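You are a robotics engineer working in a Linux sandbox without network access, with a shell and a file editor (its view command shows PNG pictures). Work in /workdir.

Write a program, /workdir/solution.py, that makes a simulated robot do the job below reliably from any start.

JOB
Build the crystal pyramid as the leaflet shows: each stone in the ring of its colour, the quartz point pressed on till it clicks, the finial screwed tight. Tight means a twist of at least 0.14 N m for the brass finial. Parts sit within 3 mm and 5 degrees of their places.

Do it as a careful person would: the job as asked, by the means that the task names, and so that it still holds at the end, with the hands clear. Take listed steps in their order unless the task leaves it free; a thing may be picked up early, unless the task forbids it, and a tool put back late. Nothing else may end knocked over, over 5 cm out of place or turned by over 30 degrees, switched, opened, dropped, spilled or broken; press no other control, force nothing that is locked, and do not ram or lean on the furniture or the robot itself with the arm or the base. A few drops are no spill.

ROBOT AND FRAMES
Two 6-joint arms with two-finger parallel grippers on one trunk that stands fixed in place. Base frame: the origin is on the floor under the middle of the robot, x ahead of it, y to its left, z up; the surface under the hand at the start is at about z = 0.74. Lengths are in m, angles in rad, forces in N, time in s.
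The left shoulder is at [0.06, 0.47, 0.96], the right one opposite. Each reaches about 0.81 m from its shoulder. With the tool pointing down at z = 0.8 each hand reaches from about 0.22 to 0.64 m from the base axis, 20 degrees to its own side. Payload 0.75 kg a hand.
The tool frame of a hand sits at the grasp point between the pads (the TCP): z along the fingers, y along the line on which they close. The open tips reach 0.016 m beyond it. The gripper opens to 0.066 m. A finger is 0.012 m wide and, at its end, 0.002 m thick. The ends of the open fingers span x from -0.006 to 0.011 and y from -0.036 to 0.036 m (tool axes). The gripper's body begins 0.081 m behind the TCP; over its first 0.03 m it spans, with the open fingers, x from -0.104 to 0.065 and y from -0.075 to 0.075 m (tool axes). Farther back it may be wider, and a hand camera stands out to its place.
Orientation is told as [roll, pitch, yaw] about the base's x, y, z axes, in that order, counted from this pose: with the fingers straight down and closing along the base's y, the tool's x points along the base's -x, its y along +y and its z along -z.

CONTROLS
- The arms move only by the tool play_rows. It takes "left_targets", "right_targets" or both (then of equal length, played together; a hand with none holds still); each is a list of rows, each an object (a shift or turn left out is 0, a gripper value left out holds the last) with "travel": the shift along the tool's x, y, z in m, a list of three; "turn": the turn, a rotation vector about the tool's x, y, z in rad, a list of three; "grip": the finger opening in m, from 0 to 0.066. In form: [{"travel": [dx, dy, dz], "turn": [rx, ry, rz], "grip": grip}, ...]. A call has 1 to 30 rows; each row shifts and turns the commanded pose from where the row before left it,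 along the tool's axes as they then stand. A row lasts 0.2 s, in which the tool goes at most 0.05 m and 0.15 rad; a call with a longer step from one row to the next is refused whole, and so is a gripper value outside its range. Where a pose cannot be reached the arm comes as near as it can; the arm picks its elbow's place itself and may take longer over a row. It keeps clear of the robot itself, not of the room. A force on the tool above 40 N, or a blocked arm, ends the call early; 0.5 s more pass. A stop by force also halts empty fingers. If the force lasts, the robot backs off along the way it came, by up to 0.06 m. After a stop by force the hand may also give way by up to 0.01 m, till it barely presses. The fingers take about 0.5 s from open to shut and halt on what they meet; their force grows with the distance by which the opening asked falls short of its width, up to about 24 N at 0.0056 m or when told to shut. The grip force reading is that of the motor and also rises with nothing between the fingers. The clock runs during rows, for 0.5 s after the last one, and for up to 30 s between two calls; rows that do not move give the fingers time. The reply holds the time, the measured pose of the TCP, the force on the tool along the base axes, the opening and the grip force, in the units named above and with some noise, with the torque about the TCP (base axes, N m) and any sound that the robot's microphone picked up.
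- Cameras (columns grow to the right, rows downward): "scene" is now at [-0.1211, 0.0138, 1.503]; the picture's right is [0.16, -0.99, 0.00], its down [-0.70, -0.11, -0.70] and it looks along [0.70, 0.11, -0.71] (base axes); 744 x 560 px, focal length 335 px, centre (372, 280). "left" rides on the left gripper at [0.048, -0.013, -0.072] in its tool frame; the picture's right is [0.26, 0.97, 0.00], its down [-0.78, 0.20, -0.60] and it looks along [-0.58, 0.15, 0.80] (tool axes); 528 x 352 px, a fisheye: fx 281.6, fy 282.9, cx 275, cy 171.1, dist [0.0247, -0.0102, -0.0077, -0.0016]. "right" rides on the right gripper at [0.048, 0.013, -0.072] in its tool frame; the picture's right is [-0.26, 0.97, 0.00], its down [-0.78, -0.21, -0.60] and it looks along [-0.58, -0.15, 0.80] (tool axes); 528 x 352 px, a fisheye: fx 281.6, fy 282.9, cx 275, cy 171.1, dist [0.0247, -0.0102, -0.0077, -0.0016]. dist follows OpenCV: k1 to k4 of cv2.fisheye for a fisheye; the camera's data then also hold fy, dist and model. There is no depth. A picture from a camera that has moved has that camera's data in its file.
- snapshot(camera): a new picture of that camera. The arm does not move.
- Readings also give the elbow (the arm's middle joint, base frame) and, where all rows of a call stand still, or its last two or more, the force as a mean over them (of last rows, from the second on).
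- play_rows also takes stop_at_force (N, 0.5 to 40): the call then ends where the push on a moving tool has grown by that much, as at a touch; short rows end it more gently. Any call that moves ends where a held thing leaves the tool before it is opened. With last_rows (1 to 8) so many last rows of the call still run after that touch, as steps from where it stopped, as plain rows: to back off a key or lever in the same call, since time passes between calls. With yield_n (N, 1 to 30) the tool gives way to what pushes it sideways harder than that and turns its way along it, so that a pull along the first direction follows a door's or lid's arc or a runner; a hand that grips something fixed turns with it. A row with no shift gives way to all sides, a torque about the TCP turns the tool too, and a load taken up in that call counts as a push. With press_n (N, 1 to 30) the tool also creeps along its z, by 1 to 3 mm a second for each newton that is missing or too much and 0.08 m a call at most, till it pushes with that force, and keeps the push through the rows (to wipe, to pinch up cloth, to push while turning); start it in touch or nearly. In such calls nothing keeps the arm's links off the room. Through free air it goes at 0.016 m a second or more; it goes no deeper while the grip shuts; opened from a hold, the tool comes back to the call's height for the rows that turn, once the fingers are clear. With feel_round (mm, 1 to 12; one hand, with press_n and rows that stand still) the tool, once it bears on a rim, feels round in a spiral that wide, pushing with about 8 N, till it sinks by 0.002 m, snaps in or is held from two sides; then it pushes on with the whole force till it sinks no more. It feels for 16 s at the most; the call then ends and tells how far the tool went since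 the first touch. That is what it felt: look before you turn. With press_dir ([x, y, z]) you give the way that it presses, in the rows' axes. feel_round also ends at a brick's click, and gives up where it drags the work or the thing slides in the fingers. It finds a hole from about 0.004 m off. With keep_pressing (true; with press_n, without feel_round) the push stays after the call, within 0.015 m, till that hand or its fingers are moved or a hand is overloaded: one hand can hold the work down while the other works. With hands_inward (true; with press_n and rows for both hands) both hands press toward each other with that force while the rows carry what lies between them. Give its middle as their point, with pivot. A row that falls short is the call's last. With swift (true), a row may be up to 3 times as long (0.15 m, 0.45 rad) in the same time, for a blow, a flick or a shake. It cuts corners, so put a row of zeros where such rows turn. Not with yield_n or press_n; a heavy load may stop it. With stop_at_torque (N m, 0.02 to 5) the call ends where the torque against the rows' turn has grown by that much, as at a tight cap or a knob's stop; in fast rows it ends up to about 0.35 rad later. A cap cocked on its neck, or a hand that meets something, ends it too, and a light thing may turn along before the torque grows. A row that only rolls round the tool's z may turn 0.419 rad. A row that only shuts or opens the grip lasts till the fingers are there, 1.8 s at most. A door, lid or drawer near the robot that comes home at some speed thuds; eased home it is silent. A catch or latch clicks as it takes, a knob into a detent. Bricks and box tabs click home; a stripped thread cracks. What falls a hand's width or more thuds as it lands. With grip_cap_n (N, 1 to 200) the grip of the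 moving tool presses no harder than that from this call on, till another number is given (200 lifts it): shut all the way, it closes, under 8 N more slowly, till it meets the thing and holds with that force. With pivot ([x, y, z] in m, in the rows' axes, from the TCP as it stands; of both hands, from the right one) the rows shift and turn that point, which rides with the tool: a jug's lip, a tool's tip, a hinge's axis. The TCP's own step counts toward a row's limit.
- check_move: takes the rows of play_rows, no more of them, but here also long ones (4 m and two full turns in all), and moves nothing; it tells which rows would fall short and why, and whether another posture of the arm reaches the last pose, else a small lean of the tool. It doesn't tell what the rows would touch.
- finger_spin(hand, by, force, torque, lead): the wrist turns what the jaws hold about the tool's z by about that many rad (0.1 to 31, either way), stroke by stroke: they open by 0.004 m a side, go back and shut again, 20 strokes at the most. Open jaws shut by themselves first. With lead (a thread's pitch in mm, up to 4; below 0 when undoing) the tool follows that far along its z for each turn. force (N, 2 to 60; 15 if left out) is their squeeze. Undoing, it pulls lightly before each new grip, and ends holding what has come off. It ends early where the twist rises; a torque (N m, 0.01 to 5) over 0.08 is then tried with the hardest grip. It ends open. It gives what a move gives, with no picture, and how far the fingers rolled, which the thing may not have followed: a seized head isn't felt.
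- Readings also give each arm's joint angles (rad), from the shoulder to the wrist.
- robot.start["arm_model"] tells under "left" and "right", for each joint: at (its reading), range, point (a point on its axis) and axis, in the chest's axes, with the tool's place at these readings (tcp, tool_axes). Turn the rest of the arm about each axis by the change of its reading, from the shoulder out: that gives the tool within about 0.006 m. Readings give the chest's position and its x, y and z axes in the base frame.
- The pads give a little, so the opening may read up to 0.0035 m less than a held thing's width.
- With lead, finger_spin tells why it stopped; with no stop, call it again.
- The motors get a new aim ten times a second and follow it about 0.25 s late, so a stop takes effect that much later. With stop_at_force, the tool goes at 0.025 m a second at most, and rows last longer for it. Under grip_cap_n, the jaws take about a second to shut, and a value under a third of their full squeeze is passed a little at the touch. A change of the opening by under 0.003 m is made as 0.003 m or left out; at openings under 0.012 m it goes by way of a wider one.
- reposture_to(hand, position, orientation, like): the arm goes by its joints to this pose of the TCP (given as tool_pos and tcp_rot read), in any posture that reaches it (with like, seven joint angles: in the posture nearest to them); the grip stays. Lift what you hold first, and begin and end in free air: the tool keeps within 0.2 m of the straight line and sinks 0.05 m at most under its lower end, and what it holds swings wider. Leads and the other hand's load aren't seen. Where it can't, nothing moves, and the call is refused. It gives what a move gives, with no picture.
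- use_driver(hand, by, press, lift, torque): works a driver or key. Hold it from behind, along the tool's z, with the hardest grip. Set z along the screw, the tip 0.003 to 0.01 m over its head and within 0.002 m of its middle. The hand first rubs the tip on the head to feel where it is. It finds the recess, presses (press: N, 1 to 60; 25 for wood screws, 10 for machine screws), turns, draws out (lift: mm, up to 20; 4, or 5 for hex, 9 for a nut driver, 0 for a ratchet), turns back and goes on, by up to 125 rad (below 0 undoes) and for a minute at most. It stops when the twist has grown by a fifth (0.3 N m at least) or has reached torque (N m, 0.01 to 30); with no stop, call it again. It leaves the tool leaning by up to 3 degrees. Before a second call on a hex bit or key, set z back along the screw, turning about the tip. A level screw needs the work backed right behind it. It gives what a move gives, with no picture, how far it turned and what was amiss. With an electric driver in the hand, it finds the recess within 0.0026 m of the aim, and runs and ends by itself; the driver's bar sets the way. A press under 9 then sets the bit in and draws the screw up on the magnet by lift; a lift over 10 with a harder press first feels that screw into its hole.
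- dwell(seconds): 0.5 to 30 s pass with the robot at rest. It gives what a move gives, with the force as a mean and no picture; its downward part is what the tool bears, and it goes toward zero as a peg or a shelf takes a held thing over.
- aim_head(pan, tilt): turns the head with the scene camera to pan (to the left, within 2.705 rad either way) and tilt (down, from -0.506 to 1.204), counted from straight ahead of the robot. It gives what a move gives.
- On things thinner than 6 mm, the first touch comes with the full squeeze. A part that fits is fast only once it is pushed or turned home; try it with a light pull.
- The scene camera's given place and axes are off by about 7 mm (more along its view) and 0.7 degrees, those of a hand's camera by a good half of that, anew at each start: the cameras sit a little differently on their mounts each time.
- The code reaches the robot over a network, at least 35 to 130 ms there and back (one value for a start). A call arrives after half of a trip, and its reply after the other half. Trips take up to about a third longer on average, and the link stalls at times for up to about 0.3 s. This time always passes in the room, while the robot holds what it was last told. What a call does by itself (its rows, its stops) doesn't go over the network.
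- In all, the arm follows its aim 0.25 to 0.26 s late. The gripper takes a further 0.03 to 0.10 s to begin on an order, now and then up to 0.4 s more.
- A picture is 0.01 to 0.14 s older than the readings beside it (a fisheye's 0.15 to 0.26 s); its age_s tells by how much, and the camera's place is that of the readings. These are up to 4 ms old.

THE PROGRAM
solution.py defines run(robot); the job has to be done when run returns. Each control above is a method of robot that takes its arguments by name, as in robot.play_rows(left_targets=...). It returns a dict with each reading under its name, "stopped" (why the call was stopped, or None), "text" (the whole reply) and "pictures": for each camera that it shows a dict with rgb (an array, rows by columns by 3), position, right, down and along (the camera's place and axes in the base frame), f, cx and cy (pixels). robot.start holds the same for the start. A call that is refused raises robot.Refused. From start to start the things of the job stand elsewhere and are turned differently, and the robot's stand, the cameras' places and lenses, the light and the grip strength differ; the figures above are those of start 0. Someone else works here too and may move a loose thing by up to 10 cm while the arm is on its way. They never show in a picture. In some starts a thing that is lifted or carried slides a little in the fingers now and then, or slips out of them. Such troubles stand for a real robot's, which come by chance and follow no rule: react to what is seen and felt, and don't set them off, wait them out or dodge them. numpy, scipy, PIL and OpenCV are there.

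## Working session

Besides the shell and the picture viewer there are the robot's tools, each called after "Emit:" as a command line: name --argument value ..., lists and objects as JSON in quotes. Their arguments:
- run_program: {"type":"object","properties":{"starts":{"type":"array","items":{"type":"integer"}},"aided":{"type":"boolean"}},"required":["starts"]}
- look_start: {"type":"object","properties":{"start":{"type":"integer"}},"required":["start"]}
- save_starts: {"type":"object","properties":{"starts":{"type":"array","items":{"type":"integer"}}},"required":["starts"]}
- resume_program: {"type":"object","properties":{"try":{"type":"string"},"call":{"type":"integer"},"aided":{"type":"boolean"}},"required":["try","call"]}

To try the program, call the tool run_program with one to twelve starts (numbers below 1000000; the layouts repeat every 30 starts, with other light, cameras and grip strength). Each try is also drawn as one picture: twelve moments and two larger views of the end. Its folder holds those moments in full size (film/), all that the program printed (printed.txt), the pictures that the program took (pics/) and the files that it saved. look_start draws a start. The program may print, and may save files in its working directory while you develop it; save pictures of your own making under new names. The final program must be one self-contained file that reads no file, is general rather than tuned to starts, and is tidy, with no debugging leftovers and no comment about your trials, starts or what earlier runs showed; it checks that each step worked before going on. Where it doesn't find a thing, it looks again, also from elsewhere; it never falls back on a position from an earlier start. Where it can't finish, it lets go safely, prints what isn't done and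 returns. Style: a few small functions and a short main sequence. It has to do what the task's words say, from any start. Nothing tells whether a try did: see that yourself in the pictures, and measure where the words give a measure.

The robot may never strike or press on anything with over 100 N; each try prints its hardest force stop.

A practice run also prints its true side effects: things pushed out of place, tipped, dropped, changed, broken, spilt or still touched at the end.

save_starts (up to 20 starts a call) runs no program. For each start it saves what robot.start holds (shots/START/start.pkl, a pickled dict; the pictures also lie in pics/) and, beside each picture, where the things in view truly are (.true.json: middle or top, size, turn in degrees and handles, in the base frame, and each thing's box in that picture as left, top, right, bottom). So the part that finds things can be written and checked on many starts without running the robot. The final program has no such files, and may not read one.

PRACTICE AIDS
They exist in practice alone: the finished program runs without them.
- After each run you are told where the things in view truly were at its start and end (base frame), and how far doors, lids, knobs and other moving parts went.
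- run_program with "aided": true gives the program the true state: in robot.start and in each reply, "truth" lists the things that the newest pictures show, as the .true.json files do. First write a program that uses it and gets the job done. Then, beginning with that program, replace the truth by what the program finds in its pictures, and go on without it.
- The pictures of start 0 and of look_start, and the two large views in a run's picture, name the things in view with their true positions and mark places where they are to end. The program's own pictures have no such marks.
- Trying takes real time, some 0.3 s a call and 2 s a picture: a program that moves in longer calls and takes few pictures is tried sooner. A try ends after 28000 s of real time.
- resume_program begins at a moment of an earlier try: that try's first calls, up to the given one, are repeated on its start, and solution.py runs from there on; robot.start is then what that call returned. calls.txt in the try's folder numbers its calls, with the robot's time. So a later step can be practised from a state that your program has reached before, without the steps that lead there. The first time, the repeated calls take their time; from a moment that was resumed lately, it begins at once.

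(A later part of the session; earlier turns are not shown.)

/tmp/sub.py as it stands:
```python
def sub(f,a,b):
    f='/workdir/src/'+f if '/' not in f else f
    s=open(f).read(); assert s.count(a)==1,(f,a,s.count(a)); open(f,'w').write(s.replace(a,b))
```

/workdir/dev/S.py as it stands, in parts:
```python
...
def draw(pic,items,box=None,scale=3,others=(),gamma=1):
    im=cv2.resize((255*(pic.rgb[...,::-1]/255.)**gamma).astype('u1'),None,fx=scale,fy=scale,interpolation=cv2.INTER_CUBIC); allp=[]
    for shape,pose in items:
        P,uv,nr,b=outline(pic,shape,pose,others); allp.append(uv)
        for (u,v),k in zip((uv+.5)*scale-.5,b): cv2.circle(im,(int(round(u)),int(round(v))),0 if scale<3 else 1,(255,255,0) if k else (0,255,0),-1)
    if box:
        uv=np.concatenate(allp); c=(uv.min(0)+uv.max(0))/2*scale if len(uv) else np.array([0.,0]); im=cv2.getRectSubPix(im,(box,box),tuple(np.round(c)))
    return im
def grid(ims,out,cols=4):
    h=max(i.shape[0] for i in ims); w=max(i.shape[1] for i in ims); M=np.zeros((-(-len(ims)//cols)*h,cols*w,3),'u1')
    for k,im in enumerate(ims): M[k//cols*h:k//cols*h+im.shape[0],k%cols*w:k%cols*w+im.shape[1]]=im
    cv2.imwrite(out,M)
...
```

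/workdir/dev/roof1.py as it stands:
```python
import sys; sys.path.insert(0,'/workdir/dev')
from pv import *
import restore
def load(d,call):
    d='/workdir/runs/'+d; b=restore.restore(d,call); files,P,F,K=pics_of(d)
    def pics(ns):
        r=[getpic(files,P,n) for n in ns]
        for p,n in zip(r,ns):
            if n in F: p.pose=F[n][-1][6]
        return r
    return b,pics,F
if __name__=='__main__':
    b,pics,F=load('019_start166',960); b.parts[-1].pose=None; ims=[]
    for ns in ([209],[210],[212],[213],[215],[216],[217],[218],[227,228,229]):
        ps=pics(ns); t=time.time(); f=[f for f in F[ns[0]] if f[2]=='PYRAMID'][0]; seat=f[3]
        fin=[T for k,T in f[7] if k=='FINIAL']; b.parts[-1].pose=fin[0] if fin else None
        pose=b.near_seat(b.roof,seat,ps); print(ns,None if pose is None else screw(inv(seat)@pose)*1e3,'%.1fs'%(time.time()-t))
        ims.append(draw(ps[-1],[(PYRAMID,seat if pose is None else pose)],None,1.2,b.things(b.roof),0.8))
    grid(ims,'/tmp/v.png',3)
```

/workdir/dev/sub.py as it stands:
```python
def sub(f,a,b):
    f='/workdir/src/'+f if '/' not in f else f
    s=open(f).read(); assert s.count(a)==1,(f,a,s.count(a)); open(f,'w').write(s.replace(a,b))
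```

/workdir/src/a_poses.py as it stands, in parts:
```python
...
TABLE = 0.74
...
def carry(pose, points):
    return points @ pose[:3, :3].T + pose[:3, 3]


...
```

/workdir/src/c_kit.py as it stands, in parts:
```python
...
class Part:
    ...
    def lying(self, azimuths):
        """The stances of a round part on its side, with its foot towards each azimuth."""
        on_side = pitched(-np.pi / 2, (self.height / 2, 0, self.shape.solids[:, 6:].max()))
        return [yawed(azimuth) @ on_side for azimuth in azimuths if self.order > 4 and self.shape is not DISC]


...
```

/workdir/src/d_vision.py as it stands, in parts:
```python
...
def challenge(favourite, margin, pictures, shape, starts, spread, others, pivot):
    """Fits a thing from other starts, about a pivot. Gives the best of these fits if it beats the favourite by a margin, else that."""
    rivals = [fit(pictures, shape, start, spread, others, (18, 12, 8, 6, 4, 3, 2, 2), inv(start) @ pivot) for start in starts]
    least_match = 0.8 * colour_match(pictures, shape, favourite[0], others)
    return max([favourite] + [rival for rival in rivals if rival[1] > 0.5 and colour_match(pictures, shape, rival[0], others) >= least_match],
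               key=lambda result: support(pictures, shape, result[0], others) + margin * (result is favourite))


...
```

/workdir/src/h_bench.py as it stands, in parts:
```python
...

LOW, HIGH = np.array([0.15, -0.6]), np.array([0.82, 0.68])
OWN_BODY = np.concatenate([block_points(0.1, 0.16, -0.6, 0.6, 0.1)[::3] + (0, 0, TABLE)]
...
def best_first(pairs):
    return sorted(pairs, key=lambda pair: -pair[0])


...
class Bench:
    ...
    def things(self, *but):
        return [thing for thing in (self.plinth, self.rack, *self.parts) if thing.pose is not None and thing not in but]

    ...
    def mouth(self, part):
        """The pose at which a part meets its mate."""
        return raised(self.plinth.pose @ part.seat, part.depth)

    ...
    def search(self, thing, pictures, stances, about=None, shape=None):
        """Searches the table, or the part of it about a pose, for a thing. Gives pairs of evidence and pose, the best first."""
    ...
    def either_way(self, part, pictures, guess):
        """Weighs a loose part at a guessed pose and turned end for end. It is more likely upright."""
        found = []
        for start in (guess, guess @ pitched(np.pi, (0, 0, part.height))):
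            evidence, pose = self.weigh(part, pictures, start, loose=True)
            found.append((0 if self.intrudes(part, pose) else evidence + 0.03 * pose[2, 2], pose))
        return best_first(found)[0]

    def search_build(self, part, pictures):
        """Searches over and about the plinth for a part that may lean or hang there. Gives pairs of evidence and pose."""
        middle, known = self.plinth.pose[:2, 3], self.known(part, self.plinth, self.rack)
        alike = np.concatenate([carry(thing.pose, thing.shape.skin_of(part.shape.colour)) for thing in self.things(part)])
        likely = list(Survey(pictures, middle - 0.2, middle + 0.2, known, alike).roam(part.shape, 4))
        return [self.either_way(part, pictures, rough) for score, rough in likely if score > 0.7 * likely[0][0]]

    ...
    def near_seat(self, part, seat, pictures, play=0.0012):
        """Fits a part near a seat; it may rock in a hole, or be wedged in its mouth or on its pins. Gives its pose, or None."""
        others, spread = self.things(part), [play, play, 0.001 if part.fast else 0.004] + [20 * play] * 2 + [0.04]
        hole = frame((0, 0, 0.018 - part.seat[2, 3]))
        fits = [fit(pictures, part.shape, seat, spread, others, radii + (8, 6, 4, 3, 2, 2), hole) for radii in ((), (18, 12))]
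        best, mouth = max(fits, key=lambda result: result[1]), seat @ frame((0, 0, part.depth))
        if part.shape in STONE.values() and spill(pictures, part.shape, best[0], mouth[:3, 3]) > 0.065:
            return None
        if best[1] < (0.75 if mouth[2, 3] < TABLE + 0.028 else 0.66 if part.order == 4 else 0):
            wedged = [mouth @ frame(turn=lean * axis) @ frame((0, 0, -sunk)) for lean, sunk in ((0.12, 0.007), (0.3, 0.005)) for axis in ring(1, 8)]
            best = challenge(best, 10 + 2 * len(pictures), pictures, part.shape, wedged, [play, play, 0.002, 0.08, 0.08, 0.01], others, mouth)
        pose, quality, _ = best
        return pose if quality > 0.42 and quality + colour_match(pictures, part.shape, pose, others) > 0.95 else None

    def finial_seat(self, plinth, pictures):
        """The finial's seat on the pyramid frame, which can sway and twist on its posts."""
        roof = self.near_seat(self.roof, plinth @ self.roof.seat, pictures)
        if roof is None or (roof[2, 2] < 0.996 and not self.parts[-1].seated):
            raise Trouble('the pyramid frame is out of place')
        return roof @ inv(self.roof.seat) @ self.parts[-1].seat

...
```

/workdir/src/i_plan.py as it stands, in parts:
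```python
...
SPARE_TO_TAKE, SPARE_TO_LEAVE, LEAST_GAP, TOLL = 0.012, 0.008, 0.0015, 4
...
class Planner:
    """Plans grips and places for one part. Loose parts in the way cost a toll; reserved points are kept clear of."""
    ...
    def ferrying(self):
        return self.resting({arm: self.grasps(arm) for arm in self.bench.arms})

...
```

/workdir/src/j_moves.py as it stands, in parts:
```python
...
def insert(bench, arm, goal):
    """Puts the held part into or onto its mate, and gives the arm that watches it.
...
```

```bash
cd /workdir && python3 - <<'E'
import sys; sys.path.insert(0,'dev')
from sub import sub
sub('h_bench.py','''        if best[1] < (0.75 if mouth[2, 3] < TABLE + 0.028 else 0.66 if part.order == 4 else 0):
''','''        if best[1] < (0.75 if mouth[2, 3] < TABLE + 0.028 else 0.66 * (part is self.roof)):
''')
sub('h_bench.py','''            best = challenge(best, 10 + 2 * len(pictures), pictures, part.shape, wedged, [play, play, 0.002, 0.08, 0.08, 0.01], others, mouth)
''','''            rival = challenge(best, 10 + 2 * len(pictures), pictures, part.shape, wedged, [play, play, 0.002, 0.08, 0.08, 0.01], others, mouth)
            best = best if part is self.roof and rival[0][2, 2] > LEVEL else rival
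''')
sub('h_bench.py','roof[2, 2] < 0.996 and','roof[2, 2] < LEVEL and')
sub('h_bench.py','''LOW, HIGH = np''','''LEVEL = np.cos(np.radians(5))
LOW, HIGH = np''')
E
cat > dev/look1.py <<'E'
import sys; sys.path.insert(0,'/workdir/dev')
from roof1 import *
def prep(d,call,ns):
    b,pics,F=load(d,call)
    for p in b.parts: p.missed=[]
    return b,pics(ns)
def hunt(b,part,pictures,close):
    part.pose=None; part.seated=False; t=time.time()
    stances=part.stances+part.lying(np.linspace(0,2*np.pi,48,endpoint=False))
    g1=b.search(part,pictures,stances); g2=b.search_build(part,pictures); P=inv(b.plinth.pose)
    for nm,g in (('table',g1),('build',g2)):
        for e,p in g: print(nm,'%.2f'%e,carry(P@p,part.shape.skin).mean(0)*1e3,'up',(P@p)[:3,2])
    best=best_first(g1+g2)[0][1]; e,pose=b.either_way(part,close,best); print('close %.2f'%e,(P@pose)[:3,3]*1e3,(P@pose)[:3,2],'%.0fs'%(time.time()-t)); part.pose=pose
    return [draw(p,[(part.shape,pose)],200,2,b.things(part),0.8) for p in close]
if __name__=='__main__':
    ims=[]
    b,ps=prep('019_start166',975,range(219,230)); 
    ims+=hunt(b,b.parts[-1],ps,ps[-3:]); b.parts[-1].pose=None
    ims+=hunt(b,b.roof,ps,ps[-3:]); print(Planner(b,b.roof,TOLL).ferrying()[:2])
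    ims+=hunt(b,b.parts[-1],ps,ps[-3:]); print(Planner(b,b.parts[-1],TOLL).ferrying()[:2]); b.roof.pose=None; print(Planner(b,b.parts[-1],TOLL).ferrying()[:2]); b.parts[-3].pose=None; print(Planner(b,b.parts[-1],TOLL).ferrying()[:2])
    for d,call,ns in (('019_start185',513,range(111,122)),('019_start185',662,range(158,169)),('019_start127',408,range(82,93))):
        b,ps=prep(d,call,ns); part=[p for p in b.parts if p.name.startswith('purple')][0]
        ims+=hunt(b,part,ps,ps[-3:]); print(Planner(b,part,TOLL).ferrying()[:2])
    grid(ims,'/tmp/v.png',6)
E
python3 dev/look1.py
```

```text
(974, 'take_stock', '')
table 0.45 [415.02 114.23  14.71] up [-0.92  0.39  0.  ]
table 0.35 [399.45  85.12  14.25] up [-0.85 -0.52  0.  ]
table 0.35 [409.05  59.38  14.22] up [-0.52  0.86  0.  ]
table 0.33 [411.8   33.26  14.1 ] up [-0.92 -0.4   0.  ]
build 0.38 [ 15.98 -41.78  39.1 ] up [0.4  0.58 0.71]
close 0.46 [400.12 119.1   15.67] [ 0.92 -0.39  0.05] 8s
table 0.07 [380.79 -65.42  21.3 ] up [-0.  0.  1.]
table 0.07 [-677.84 -138.74   20.04] up [-0. -0.  1.]
table 0.07 [-357.37 -380.89   22.4 ] up [-0. -0.  1.]
table 0.03 [-447.08  137.31   20.73] up [0. 0. 1.]
build 0.62 [  3.56   9.16 124.82] up [0.2  0.01 0.98]
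build 0.36 [ -7.6   -2.68 110.72] up [-0.6  -0.79  0.14]
build 0.35 [-11.5   18.62 111.09] up [-0.75  0.63  0.2 ]
build 0.36 [ 16.04  -2.74 105.45] up [ 0.83 -0.55 -0.04]
close 0.74 [ -0.71   9.1  104.15] [0.2  0.02 0.98] 18s
(np.float64(1.796146240732854), <S.Arm object at 0x7fa6a079b770>)
table 0.45 [415.02 114.23  14.71] up [-0.92  0.39  0.  ]
table 0.35 [399.45  85.12  14.25] up [-0.85 -0.52  0.  ]
table 0.35 [409.05  59.38  14.22] up [-0.52  0.86  0.  ]
table 0.32 [411.25  33.57  14.01] up [-0.92 -0.4   0.  ]
build 0.45 [ 15.59 -41.71  39.29] up [0.5  0.7  0.52]
close 0.46 [400.12 119.1   15.67] [ 0.92 -0.39  0.05] 9s
(np.float64(2.504443062047229), <S.Arm object at 0x7fa6a079b770>)
(np.float64(2.504443062047229), <S.Arm object at 0x7fa6a079b770>)
(np.float64(2.504443062047229), <S.Arm object at 0x7fa6a079b770>)
(512, 'take_stock', '')
table 0.00 [151.56 329.57  17.18] up [-0. -0.  1.]
table 0.00 [-14.26 327.12  19.14] up [-0.  0.  1.]
build 0.96 [-53.64   1.76  36.26] up [0.68 0.2  0.71]
build 0.96 [-53.36   1.5   36.66] up [0.55 0.17 0.82]
close 0.96 [-63.24  -1.8   23.31] [0.58 0.19 0.79] 16s
(np.float64(7.31710703045991), <S.Arm object at 0x7fa69fac1450>)
(660, 'take_stock', '')
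table 0.00 [152.37 330.18  17.44] up [ 0. -0.  1.]
build 0.91 [-45.51  -9.89  38.07] up [-0.79  0.61  0.01]
build 0.86 [-44.97 -10.94  39.2 ] up [-0.78  0.32  0.54]
close 0.91 [-31.9  -19.87  37.62] [-0.81  0.59  0.03] 21s
(np.float64(10.406561426456227), <S.Arm object at 0x7fa69fd63a80>)
(407, 'take_stock', '')
table 0.00 [ 290.85 -102.52   16.36] up [-0. -0.  1.]
table 0.00 [304.93  58.34  18.1 ] up [-0. -0.  1.]
build 0.90 [-62.24  -7.13  35.35] up [-0.2  -0.83  0.53]
build 0.90 [-62.3  -7.3  35.1] up [-0.2  -0.81  0.55]
close 0.93 [-58.97   5.3   25.17] [-0.18 -0.76  0.63] 22s
(inf, None)
```

View /tmp/v.png

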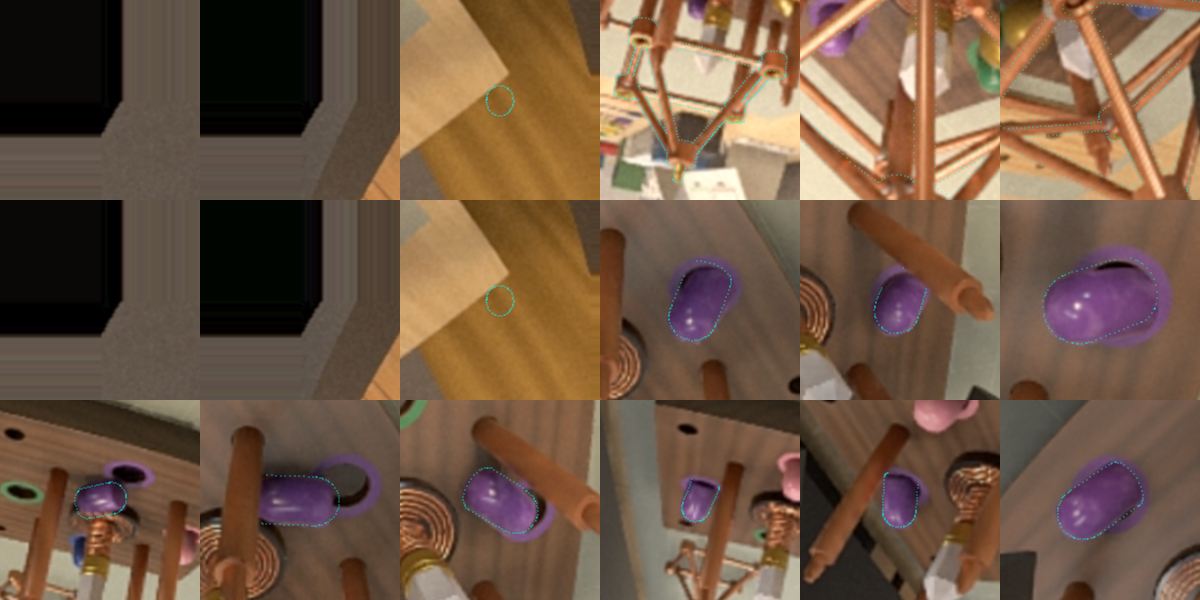

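```bash
cd /workdir; ls; wc -l src/*; cat dev/build.py; cat dev/trace.py
```

```text
__pycache__
dev
old
pics
runs
shots
solution.py
src
start0
    90 src/a_poses.py
   167 src/b_shapes.py
   111 src/c_kit.py
   214 src/d_vision.py
   123 src/e_survey.py
   196 src/f_arm.py
    76 src/g_calib.py
   228 src/h_bench.py
   166 src/i_plan.py
   313 src/j_moves.py
   221 src/k_job.py
  1905 total
import sys,glob
TRACED="\nTRACED = 'get_bearings calibrate look_around fit_part ferry pick set_down insert take_stock look_for put_aside post_watcher screw_tight click_home inspect straighten check_landing wring'.split()\n"
def source(): return ''.join(open(f).read() for f in sorted(glob.glob('/workdir/src/*.py')))
def traced(extra=''): return source()+extra+TRACED+open('/workdir/dev/trace.py').read()
if __name__=='__main__':
    open('/workdir/solution.py','w').write((source() if sys.argv[1:]==['final'] else traced(''.join(open(f).read() for f in sys.argv[1:]))).rstrip()+'\n')


# ---- development tracing (not part of the final program)
import pickle as _pk, time as _tm, traceback as _tb
np.set_printoptions(suppress=True, linewidth=250, precision=1)
_D = {'n': 0, 't': 0, 'depth': 0, 'pic': 0, 'bench': None}
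def note(*a):
    with open('notes.txt', 'a') as f: print('%4d %5.0f' % (_D['n'], _D['t']), ' ' * _D['depth'], *[round(float(x), 2) if isinstance(x, (float, np.floating)) else x for x in a], file=f)
def keep(*a):
    with open('keep.pkl', 'ab') as f: _pk.dump(a, f)
class _Log:
    def __init__(s, robot):
        s._r, s.start, s.Refused = robot, robot.start, robot.Refused
        s._put('start', {}, robot.start)
    def _put(s, name, kw, o):
        d = {k: v for k, v in o.items() if k != 'pictures'}; _D['t'] = d.get('t', _D['t'])
        with open('log.pkl', 'ab') as f: _pk.dump((_D['n'], name, kw, d), f)
    def __getattr__(s, name):
        def call(**kw):
            try: o = getattr(s._r, name)(**kw)
            except s.Refused as e: note('REFUSED', name, e); raise
            _D['n'] += 1; s._put(name, kw, o)
            odd = {k: v for k, v in o.items() if not k.startswith(('left_', 'right_', 'chest', 'head pan')) and k not in ('t', 'text', 'pictures', 'truth') and v and 'joints allow' not in k and 'changed by as much' not in str(v) and 'it sank' not in str(v)}
            opts = {k: v for k, v in kw.items() if k in ('press_n', 'feel_round', 'stop_at_force', 'stop_at_torque')}
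            if odd and name != 'snapshot': note('>', name, opts, odd)
            return o
        return call
def _short(x):
    if isinstance(x, (Part, Arm)): return x.name
    if isinstance(x, Plan): return 'plan(%.1f %s %s)' % (x.cost, x.arm and x.arm.name, None if x.grasp is None else round(np.degrees(np.arcsin(-x.grasp[2, 0]))))
    if isinstance(x, np.ndarray) and x.shape == (4, 4): return str(np.round(x[:3, 3] * 1e3).astype(int))
    if isinstance(x, (bool, str)): return str(x)
    return ''
def _wrap(name):
    f = globals()[name]
    def g(*a, **k):
        quiet = False
        if not quiet: note(name, *[s for s in map(_short, a) if s], _short(a[2].pose) if name == 'pick' else '')
        _D['depth'] += 1
        try: r = f(*a, **k)
        except Trouble as e:
            if not hasattr(e, 'told'): note('TROUBLE', e); e.told = 1
            raise
        finally: _D['depth'] -= 1
        if quiet: note(name, _short(r))
        return r
    globals()[name] = g
for _n in TRACED:
    if _n in globals(): _wrap(_n)
_NAMES = {id(v): k for k, v in list(globals().items()) if isinstance(v, Shape)}; _NAMES.update({id(v): k for k, v in STONE.items()})
_fit, _picture, _plumb, _grip, _binit, _search, _check_seat, _solve = fit, Arm.picture, Arm.plumb, Arm.grip, Bench.__init__, Bench.search, Bench.check_seat, solve_offsets
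def fit(pictures, shape, pose, spread, others=(), *a, **k):
    r = _fit(pictures, shape, pose, spread, others, *a, **k); p = pictures[0]
    if len(pictures) <= 3 and hasattr(p, 'number') and id(shape) in _NAMES:
        for p in pictures: keep('fit', getattr(p, 'number', 0), _NAMES[id(shape)], pose, r[0], r[1], p.pose, [(_NAMES.get(id(o.shape)), o.pose) for o in others], spread)
        if getattr(p, 'number', 0) >= _D['pic'] - 1: note('fit', '#%d' % p.number, _NAMES[id(shape)], 'q%.2f' % r[1], 'c%.2f' % colour_match(pictures, shape, r[0], others), screw(inv(pose) @ r[0]) * 1e3)
    return r
def _pic(s):
    p = _picture(s); _D['pic'] += 1; p.number = _D['pic']; keep('pic', p.number, _D['n'], s.side, p.pose, s.mount, s.opening, s.mat, s.joints); return p
def _z(s): return (s.load.pose[2, 3] - TABLE) * 1e3 if s.load else ((s.pose @ PAD)[2, 3] - TABLE) * 1e3
def _pl(s, goal, step=0.02, **k):
    r = _plumb(s, goal, step, **k); miss = (s.pose @ PAD - goal @ PAD)[:3, 3] * 1e3
    keep('plumb', _D['n'], s.side, goal, s.pose, step, k, r)
    if k: note('touch', 'MET' if r else '', miss, 'z', _z(s), np.array(s.reply[s.name + '_ft_force']))
    return r
def _pressing(name):
    f = getattr(Arm, name)
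    def g(s, *a, **k):
        before = s.pose; r = f(s, *a, **k)
        note('pressed' if name != 'roll' else 'rolled', name, a, r or '', (s.pose - before)[:3, 3] * 1e3, 'z', _z(s), np.array(s.reply[s.name + '_ft_force']), 'j6 %.2f T %.2f gf %.0f' % (s.joints[5], s.reply[s.name + '_torque'][2], s.reply[s.name + '_gripper_force']), s.heard); return r
    setattr(Arm, name, g)
for _n in ('feel', 'push', 'roll'): _pressing(_n)
def _gr(s, o, *a, **k):
    r = _grip(s, o, *a, **k)
    if o == 0: note('grip', s.opening * 1e3)
    return r
def _bi(s, robot): _binit(s, robot); _D['bench'] = s
def _se(s, thing, *a, **k):
    r = _search(s, thing, *a, **k); note('search', thing.name, k.get('level', ''), *['%.2f@%s%s' % (e, _short(p), '' if p[2, 2] > 0.7 else 'L') for e, p in r]); return r
def _ins(s, part, *a):
    _check_seat(s, part, *a)
    note('check_seat', part.name, 'FITTED' if part.fitted else 'SEATED' if part.seated else 'NONE' if part.pose is None else 'LOOSE', '' if part.pose is None else screw(inv(s.plinth.pose @ part.seat) @ part.pose) * 1e3)
_near = Bench.near_seat
def _ns(s, part, seat, pictures, *a):
    r = _near(s, part, seat, pictures, *a)
    if a and r is not None: note('gap', (r[2, 3] - (s.plinth.pose @ part.seat)[2, 3]) * 1e3)
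    return r
Bench.near_seat = _ns
def solve_offsets(arms, sightings, plinths):
    r = _solve(arms, sightings, plinths); E = np.array([screw(inv(a.pose_at(j) @ a.lens @ seen) @ r[k]) for a, j, k, seen, _ in sightings]) * 1e3
    note('solved', len(sightings), 'rms', np.sqrt((E ** 2).mean(0)), 'lens', np.array([norm((a.lens - a.mount)[:3, 3]) * 1e3 for a in arms])); return r
Arm.picture, Arm.plumb, Arm.grip, Bench.__init__, Bench.search, Bench.check_seat = _pic, _pl, _gr, _bi, _se, _ins
def _plan_note(name):
    f = getattr(Planner, name)
    def g(s, *a, **k):
        r = f(s, *a, **k); note(name, s.part.name, 'ideal' if k else '', _short(r)); return r
    setattr(Planner, name, g)
for _n in ('seating', 'resting', 'sliding'): _plan_note(_n)
def _state():
    b = _D['bench']
    return dict(bench={k: v for k, v in b.__dict__.items() if k not in ('robot', 'arms', 'plinth', 'rack', 'parts', 'sightings', 'roof')},
                arms=[{k: v for k, v in a.__dict__.items() if k not in ('robot', 'reply', 'load')} for a in b.arms],
                parts=[{k: v for k, v in p.__dict__.items() if k in ('pose', 'last_rest', 'shunned', 'fitted', 'fast', 'seated')} for p in [b.plinth, b.rack] + b.parts],
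                sightings=[(s[0].side, *s[1:]) for s in b.sightings])
def _checkpoint(name):
    f = globals()[name]
    def g(*a, **k): keep('state', _D['n'], name, _short(a[-1]), _state()); return f(*a, **k)
    globals()[name] = g
for _n in ('fit_part', 'take_stock'): _checkpoint(_n)
_run = run
def run(robot):
    try: _run(_Log(robot))
    except Exception: note(_tb.format_exc()); print(_tb.format_exc()[-300:])
    keep('state', _D['n'], 'end', '', _state()); note('END cpu', _tm.process_time())
```

```bash
cd /workdir; cat src/a_poses.py src/b_shapes.py src/c_kit.py
```

```text
"""Builds the crystal pyramid.

Lengths are in metres unless a table says millimetres; poses are 4x4 matrices in the base frame.
"""
import collections
import contextlib
import copy
import itertools

import cv2
import numpy as np
from numpy.linalg import inv, norm
from scipy.linalg import block_diag
from scipy.ndimage import gaussian_filter, map_coordinates
from scipy.optimize import differential_evolution, least_squares
from scipy.spatial import KDTree
from scipy.spatial.transform import Rotation

TABLE = 0.74
MM = 0.001
DOWN = np.diag([-1.0, 1, -1, 1])


class Trouble(Exception):
    """A step did not work."""


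# ---------------------------------------------------------------------------------------------- poses

def frame(place=(0, 0, 0), turn=(0, 0, 0)):
    pose = np.eye(4)
    pose[:3, :3] = cv2.Rodrigues(np.array(turn, float))[0]
    pose[:3, 3] = place
    return pose


def yawed(angle, place=(0, 0, 0)):
    return frame(place, (0, 0, angle))


def pitched(angle, place=(0, 0, 0)):
    return frame(place, (0, angle, 0))


def pointing(azimuth, tilt, place=(0, 0, 0)):
    """A tool pose whose camera faces the azimuth, with the fingers tilted from straight down towards it."""
    return yawed(azimuth, place) @ pitched(-tilt) @ DOWN


def raised(pose, height):
    return frame((0, 0, height)) @ pose


def screw(pose):
    """The shift and the rotation vector of a pose, as six numbers."""
    return np.r_[pose[:3, 3], Rotation.from_matrix(pose[:3, :3]).as_rotvec()]


def between(start, end, step):
    """Poses along the straight way from start to end, a step or less apart."""
    change = screw(inv(start) @ end)
    count = int(max(norm(change[:3]), 0.15 * norm(change[3:])) / step) + 1
    return [start @ frame(change[:3] * k / count, change[3:] * k / count) for k in range(1, count + 1)]


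def carry(pose, points):
    return points @ pose[:3, :3].T + pose[:3, 3]


def unit(vectors):
    return vectors / np.maximum(norm(vectors, axis=-1, keepdims=True), 1e-12)


def heading(vector):
    return np.arctan2(vector[1], vector[0])


def turns(count, span=2 * np.pi):
    return [yawed(span * k / count) for k in range(count)]


def ring(radius, count):
    angles = (np.arange(count) + 0.5) * 2 * np.pi / count
    return radius * np.c_[np.cos(angles), np.sin(angles), np.zeros(count)]


def fourfold(x, y, z=0.0):
    return [carry(turn, np.array([x, y, z])) for turn in turns(4)]


# ---------------------------------------------------------------------------------------------- shapes

class Shape:
    """A rigid thing, given in millimetres: cone frusta, and edges and colours on its flat faces."""

    def __init__(self, solids=(), marks=(), spots=(), slab=None):
        self.colours = [solid[0] for solid in solids]
        self.solids = np.array([np.r_[a, b, ra, rb] for _, a, b, ra, rb in solids]).reshape(-1, 8) * MM
        self.marks = np.concatenate([np.zeros((0, 6)), *marks]) * MM
        self.rims = np.concatenate([np.zeros((0, 6)), *map(rim_edges, self.solids)])
        self.skin = np.concatenate([np.zeros((0, 3)), *map(skin_points, self.solids)])
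        self.spots = [(colour, np.array(place) * MM) for colour, place in spots]
        self.blocks = [] if slab is None else [box_planes(*slab[:4], 0, slab[4]) * (1, 1, 1, MM)]
        if slab is not None:
            self.skin = np.r_[self.skin, block_points(*np.array(slab) * MM)]
        if not spots:
            self.spots = [(colour, place) for colour, solid in zip(self.colours, self.solids) for place in core_points(solid)]
        self.colour = max((colour for colour, _ in self.spots), key=[colour for colour, _ in self.spots].count, default=None)

    def skin_of(self, colour):
        return np.concatenate([np.zeros((0, 3))] + [skin_points(solid) for own, solid in zip(self.colours, self.solids) if own == colour])

    def hides(self, eye, rays, margin):
        return meets_solids(self.solids, eye, rays, margin) | meets_blocks(self.blocks, eye, rays)


def lathe(colour, profile, at=(0, 0)):
    """Frusta through a list of (height, radius)."""
    return [(colour, (*at[:2], z0), (*at[:2], z1), r0, r1) for (z0, r0), (z1, r1) in zip(profile, profile[1:]) if z1 > z0]


def dome(height, radius, start=0.0):
    return [(height + radius * np.sin(a), radius * np.cos(a)) for a in np.arange(start, np.pi / 2 + 0.01, np.pi / 12)]


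def circle(centre, radius, count=20):
    """Edge samples: rows of place and direction."""
    around = ring(1.0, count)
    return np.c_[centre + radius * around, np.cross((0, 0, 1), around)]


def polygon(corners, count=24):
    steps = np.linspace(0.04, 0.96, count)[:, None]
    return np.concatenate([np.c_[a + steps * (b - a), np.tile(unit(b - a), (count, 1))]
                           for a, b in zip(np.array(corners, float), np.roll(corners, -1, 0))])


def axes_of(solid):
    axis = unit(solid[3:6] - solid[:3])
    across = unit(np.cross(axis, (0, 1, 0) if abs(axis[2]) > 0.9 else (0, 0, 1)))
    return np.array([across, np.cross(axis, across), axis])


def rim_edges(solid):
    axes = axes_of(solid)
    rims = [(end, circle(0, radius, int(radius / 0.0003) + 1)) for end, radius in ((solid[:3], solid[6]), (solid[3:6], solid[7]))]
    return np.concatenate([np.c_[end + rim[:, :3] @ axes, rim[:, 3:] @ axes] for end, rim in rims])


def sections(solid, spacing):
    count = int(norm(solid[3:6] - solid[:3]) / spacing) + 1
    for share in (np.arange(count) + 0.5) / count:
        yield solid[:3] + share * (solid[3:6] - solid[:3]), solid[6] + share * (solid[7] - solid[6])


def skin_points(solid):
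    return np.concatenate([middle + ring(radius, 5 + int(radius / 0.0015)) @ axes_of(solid) for middle, radius in sections(solid, 0.005)])


def core_points(solid):
    return np.concatenate([middle + ring(0.7 * radius, int(radius / 0.002)) @ axes_of(solid) if radius > 0.007 else middle[None]
                           for middle, radius in sections(solid, 0.012)])


def slab_points(x0, x1, y0, y1, top, spacing=0.007):
    xs, ys = np.meshgrid(*[np.linspace(a, b, int((b - a) / spacing) + 2) for a, b in ((x0, x1), (y0, y1))])
    return np.c_[xs.ravel(), ys.ravel(), np.full(xs.size, top)]


def block_points(x0, x1, y0, y1, top):
    lid = slab_points(x0, x1, y0, y1, top)
    rim = lid[np.isin(lid[:, 0], (x0, x1)) | np.isin(lid[:, 1], (y0, y1))]
    return np.concatenate([lid] + [rim * (1, 1, share) for share in (0.1, 0.4, 0.7)])


def meets_solids(solids, eye, rays, margin=0.0):
    """Tells which of the stretches from eye to eye + ray pass through a frustum."""
    span = solids[:, 3:6] - solids[:, :3]
    length, axis, start = norm(span, axis=1), unit(span), eye - solids[:, :3]
    slope = (solids[:, 7] - solids[:, 6]) / length
    height, rise = (start * axis).sum(1), rays @ axis.T + 1e-12
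    radius = solids[:, 6] + slope * height + margin
    a = (rays * rays).sum(1)[:, None] - rise ** 2 * (1 + slope ** 2)
    b = rays @ start.T - rise * (height + slope * radius)
    c = (start * start).sum(1) - height ** 2 - radius ** 2
    ends = (-margin - height) / rise, (length + margin - height) / rise
    first, last = np.maximum(np.minimum(*ends), 0), np.minimum(np.maximum(*ends), 1)
    nearest = np.clip(-b / (a + 1e-15), first, last)
    inside = np.min([(a * t + 2 * b) * t + c for t in (first, last, nearest)], 0) < 0
    return (inside & (first < last)).any(1)


def side_edges(solid, eye):
    """The two lines along which a frustum's outline runs, seen from the eye."""
    axes, span = axes_of(solid), solid[3:6] - solid[:3]
    x, y, z = axes @ (eye - solid[:3])
    touch = (solid[6] + (solid[7] - solid[6]) / norm(span) * z) / max(np.hypot(x, y), 1e-9)
    if abs(touch) >= 1:
        return np.zeros((0, 6))
    angles = np.arctan2(y, x) + np.array([1, -1]) * np.arccos(touch)
    out = np.c_[np.cos(angles), np.sin(angles)] @ axes[:2]
    return np.concatenate([np.c_[middle + radius * out, unit(span + (solid[7] - solid[6]) * out)]
                           for middle, radius in sections(solid, 0.002)])


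def box_planes(x0, x1, y0, y1, z0, z1):
    """A box as rows of outward normal and offset, in millimetres."""
    return np.c_[np.r_[-np.eye(3), np.eye(3)], [-x0, -y0, -z0, x1, y1, z1]]


def box_edges(box):
    """Points along the edges of a box that is given in millimetres."""
    points = np.array(list(itertools.product(*(np.linspace(*box[k:k + 2], 7) for k in (0, 2, 4)))))
    return points[((points == box[::2]) | (points == box[1::2])).sum(1) >= 2] * MM


HAND_BOXES = [(-21, 21, -76, 76, -112, -81), (-32, 36, -40, 40, -260, -94), (20, 50, -17, 17, -92, -81), (-106, -20, -30, 30, -150, -100)]
FINGER_BOXES = [(-8, 12, -22, 22, -5, 17), (-20, 28, -40, 40, -81, -25)]
CAMERA_BOX = (-8, 8, -8, 8, -18, -3)
MOUNTS = {1: frame((0.0483, -0.0128, -0.0724), (-0.544, -0.4186, 1.2642)),
          -1: frame((0.0483, 0.0128, -0.0724), (-0.4487, -0.5822, 1.759))}
HAND_EDGES = np.concatenate([*map(box_edges, HAND_BOXES), *(carry(mount, box_edges(CAMERA_BOX))[::3] for mount in MOUNTS.values())])


def hand_blocks(opening, side=1):
    """The left (1) or right (-1) hand as convex blocks in the tool frame; the first four are the fingers."""
    blocks = []
    for finger in (1, -1):
        inner = (0, -1, -0.1, -1.3)
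        wedge = [inner, (-1, 0, 0.365, 7.4), (1, 0, 0.39, 11.6), (0, 1, 0.47, 10.4), *box_planes(-25, 30, -1, 26, -81, 17)]
        knuckle = [inner, (1, 0, 0.9, 0), *box_planes(-20, 30.5, 0, 26, -81, -24)]
        for planes in (np.array(wedge, float), np.array(knuckle, float)):
            planes[:, 3] += planes[:, 1] * opening / 2 / MM
            blocks.append(planes * (1, finger, 1, 1))
    camera = box_planes(*CAMERA_BOX)[:, :3] @ MOUNTS[side][:3, :3].T
    blocks += [*(box_planes(*box) for box in HAND_BOXES), np.c_[camera, box_planes(*CAMERA_BOX)[:, 3] + camera @ MOUNTS[side][:3, 3] / MM]]
    return [planes * (1, 1, 1, MM) / norm(planes[:, :3], axis=1, keepdims=True) for planes in blocks]


def meets_blocks(blocks, eye, rays, margin=0.0):
    """Tells which of the stretches from eye to eye + ray pass through a convex block."""
    met = np.zeros(len(rays), bool)
    for planes in blocks:
        rate = rays @ planes[:, :3].T + 1e-12
        crossing = (planes[:, 3] + margin - planes[:, :3] @ eye) / rate
        met |= np.where(rate < 0, crossing, 0).max(1).clip(0) < np.where(rate > 0, crossing, 1).min(1).clip(None, 1)
    return met


def gaps_to_blocks(blocks, points):
    return np.min([(points @ planes[:, :3].T - planes[:, 3]).max(1) for planes in blocks], 0)


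HAND = Shape()
HAND.blocks, HAND.skin = hand_blocks(0.02), np.concatenate([HAND_EDGES, *map(box_edges, FINGER_BOXES)])


# ---------------------------------------------------------------------------------------------- the kit

STONES = ('blue', 'pink', 'purple', 'green')
POCKETS, INNER, CORNERS = fourfold(60, 0, 26), fourfold(40, 40, 26), fourfold(72, 72, 26)
CENTRE = np.array([0, 0, 26.0])
HOLE_DEPTH, POCKET_DEPTH = 16, 9.5
RACK_SLOTS = [(0, 0, 6)] + [(0, 40 * k + 40, 6) for k in range(4)] + [(-44, 40 * k + 20, 6) for k in range(4)]


def post(length):
    return [(0, 6), (length, 6), (length, 3.5), (length + 8, 3.5), (length + 13, 1.5)]


def square_frame(places, bar_height, bar_radius, more=()):
    """Four eyes joined by bars."""
    eyes = [solid for place in places for solid in lathe('copper', [(0, 7.6), (12, 7.6)], place)]
    ends = [np.array([x, y, bar_height]) for x, y, _ in places]
    bars = [('copper', a + 7 * unit(b - a), b - 7 * unit(b - a), bar_radius, bar_radius) for a, b in zip(ends, np.roll(ends, 1, 0))]
    return Shape(eyes + bars + list(more), [circle(np.array([x, y, 12]), 4.9, 14) for x, y, _ in places])


def tube(colour, height, radius):
    wall = ring(max(0.7 * radius, 8.3), int(radius / 2))
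    return Shape(lathe(colour, [(0, radius), (height, radius)]), [circle(np.array([0, 0, height]), 6.6, 16)],
                 [(colour, place + (0, 0, level)) for level in range(4, height, 8) for place in wall])


PLINTH = Shape(
    marks=[polygon(fourfold(92, 92, 26))] + [circle(place, 6.55, 16) for place in [CENTRE, *INNER, *CORNERS]]
    + [circle(place, radius) for place in POCKETS for radius in (11.2, 15.2)],
    spots=[('walnut', place) for x, y in ((84, 84), (84, 55), (84, -55), (84, 20), (84, -20), (32, 0)) for place in fourfold(x, y, 26)]
    + [(colour, place + 13.2 * out) for colour, place in zip(STONES, POCKETS) for out in ring(1, 6)],
    slab=(-92, 92, -92, 92, 26))
RACK = Shape(marks=[polygon([(-62, -24, 18), (22, -24, 18), (22, 190, 18), (-62, 190, 18)])], slab=(-62, 22, -24, 190, 18))
FULL_RACK = Shape([solid for slot, top in zip(RACK_SLOTS, [66] + [106] * 4 + [56] * 4)
                   for solid in lathe('brass' if top == 66 else 'copper', [(18, 6), (top, 6)], slot)],
                  [RACK.marks / MM], slab=(-62, 22, -24, 190, 18))
SPINDLE = Shape(lathe('brass', [(0, 6), (60, 6)]))
DISC, COIL = tube('black', 10, 24.9), tube('copper', 24, 9.4)
QUARTZ = Shape(lathe('brass', [(0, 9.5), (12, 9.5)]) + lathe('white', [(12, 9), (33.4, 9), (46.3, 0.3)]))
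TALL_POST, SHORT_POST = Shape(lathe('copper', post(100))), Shape(lathe('copper', post(50)))
RACKED = (SPINDLE, TALL_POST, SHORT_POST)
STONE = {colour: Shape(lathe(colour, [(0, 9.4), (0.8, 9.85)] + dome(21.2, 9.85))) for colour in STONES}
TIE = square_frame(CORNERS, 6, 2.7)
PYRAMID = square_frame(INNER, 8, 2, [('copper', a, b, 3, 3) for a, b in zip(fourfold(34, 34, 8), fourfold(5, 5, 58))]
                       + lathe('copper', [(53, 9), (65, 9)]) + lathe('brass', [(65, 2.9), (76, 2.9)]))
FINIAL = Shape(lathe('brass', [(0, 7.9), (3, 10.8), (7, 13.1), (11, 13.8), (15, 13.7), (19, 12.5), (23, 9.8), (27.5, 0.5)]))
FASTENED = (QUARTZ, FINIAL)
# What shuts each part in; for the others it is the pyramid frame.
LIDS = {SPINDLE: DISC, DISC: COIL, COIL: QUARTZ, SHORT_POST: TIE, PYRAMID: FINIAL}

PAD = frame((0.0018, 0, 0.012))
TILTS = np.radians([-90, -45, -30, -20, -10, 0, 10, 20, 30, 40, 52, 90])
PLAIN_AIMS = [pointing(0, tilt) for tilt in TILTS]
ACROSS_AIMS = [pointing(0, tilt) @ frame((0, 0, -0.003)) for tilt in (-np.pi / 2, np.pi / 2)]
SHORT_AIMS = PLAIN_AIMS + [raised(aim, rise) for aim in ACROSS_AIMS for rise in (-0.02, 0.012)]
PEG_AIMS = SHORT_AIMS + [raised(aim, 0.017) for aim in PLAIN_AIMS[2:-1]]
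LONG_AIMS = PEG_AIMS + [raised(aim, rise) for aim in ACROSS_AIMS for rise in (0.035, 0.056)]
RIM_AIMS = [pointing(azimuth, tilt) for azimuth in (0, np.pi) for tilt in TILTS[1:-1]]
# The tie frame only stays level when it is gripped across a corner, with one finger wedged between two bars.
CORNER_AIMS = [frame(turn=(-lean, lean, 0)) @ pointing(azimuth, tilt)
               for azimuth in (-np.pi / 4, 3 * np.pi / 4) for lean in (0.07, 0.13) for tilt in (0, -0.2, 0.2)]


class Part:
    """A thing of the job: how it can be gripped, where on the plinth it belongs, and where it is.

    In millimetres: pinch is the point between the pads, width what they grip, seat the place on the plinth,
    and depth the way from where the part meets its mate to its seat. It looks the same after 1 / order of a turn.
    It is seated once it rests on its mate, and fitted once it also stands straight and is fast.
    """

    def __init__(self, name, shape, pinch=(0, 0, 0), width=0, seat=(0, 0, 0), depth=0, order=24, aims=PLAIN_AIMS):
        self.name, self.shape, self.order = name, shape, order
        self.pinch, self.width, self.seat, self.depth = np.array(pinch) * MM, width * MM, frame(np.array(seat) * MM), depth * MM
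        self.grips = [frame(self.pinch) @ aim @ inv(PAD) for aim in aims]
        self.stances = turns(1) if order > 4 else turns(48) if shape.blocks else turns(24, np.pi / 2)
        self.height = shape.skin[:, 2].max()
        self.pose, self.last_rest, self.shunned, self.missed = None, None, [], []
        self.seated, self.fitted, self.fast = False, False, shape not in FASTENED

    @property
    def skin(self):
        return carry(self.pose, self.shape.skin)

    def trust(self, pose):
        """A factor that shrinks each time the fingers have not found the part at a pose."""
        return 0.7 ** sum(norm(carry(pose, self.shape.skin).mean(0) - place) < 0.015 for place in self.missed)

    def lying(self, azimuths):
        """The stances of a round part on its side, with its foot towards each azimuth."""
        on_side = pitched(-np.pi / 2, (self.height / 2, 0, self.shape.solids[:, 6:].max()))
        return [yawed(azimuth) @ on_side for azimuth in azimuths if self.order > 4 and self.shape is not DISC]


def kit():
    """The parts in the leaflet's order."""
    foot, sunk = 26 - HOLE_DEPTH, np.array([0, 0, HOLE_DEPTH])
    return [Part('spindle', SPINDLE, (0, 0, 30), 12, CENTRE - sunk, HOLE_DEPTH, aims=PEG_AIMS),
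            Part('disc', DISC, (0, 0, 7), 50, CENTRE, foot + 34),
            Part('coil', COIL, (0, 0, 13), 18.8, (0, 0, 36), foot + 24),
            Part('quartz point', QUARTZ, (0, 0, 18), 19, (0, 0, 61.5), 8.5),
            *(Part('tall post', TALL_POST, (0, 0, 36), 12, hole - sunk, HOLE_DEPTH, aims=LONG_AIMS) for hole in INNER),
            *(Part(colour + ' stone', STONE[colour], (0, 0, 20), 19.6, pocket - (0, 0, POCKET_DEPTH), POCKET_DEPTH)
              for colour, pocket in zip(STONES, POCKETS)),
            *(Part('short post', SHORT_POST, (0, 0, 32), 12, hole - sunk, HOLE_DEPTH, aims=SHORT_AIMS) for hole in CORNERS),
            Part('tie frame', TIE, (71, 71, 5.5), 18.8, (0, 0, foot + 50), 13, order=4, aims=CORNER_AIMS),
            Part('pyramid frame', PYRAMID, (0, 0, 61), 18, (0, 0, foot + 100), 13, order=4),
            Part('finial', FINIAL, (-1.8, 0, 13), 27.4, (0, 0, foot + 166.2), 10)]
```

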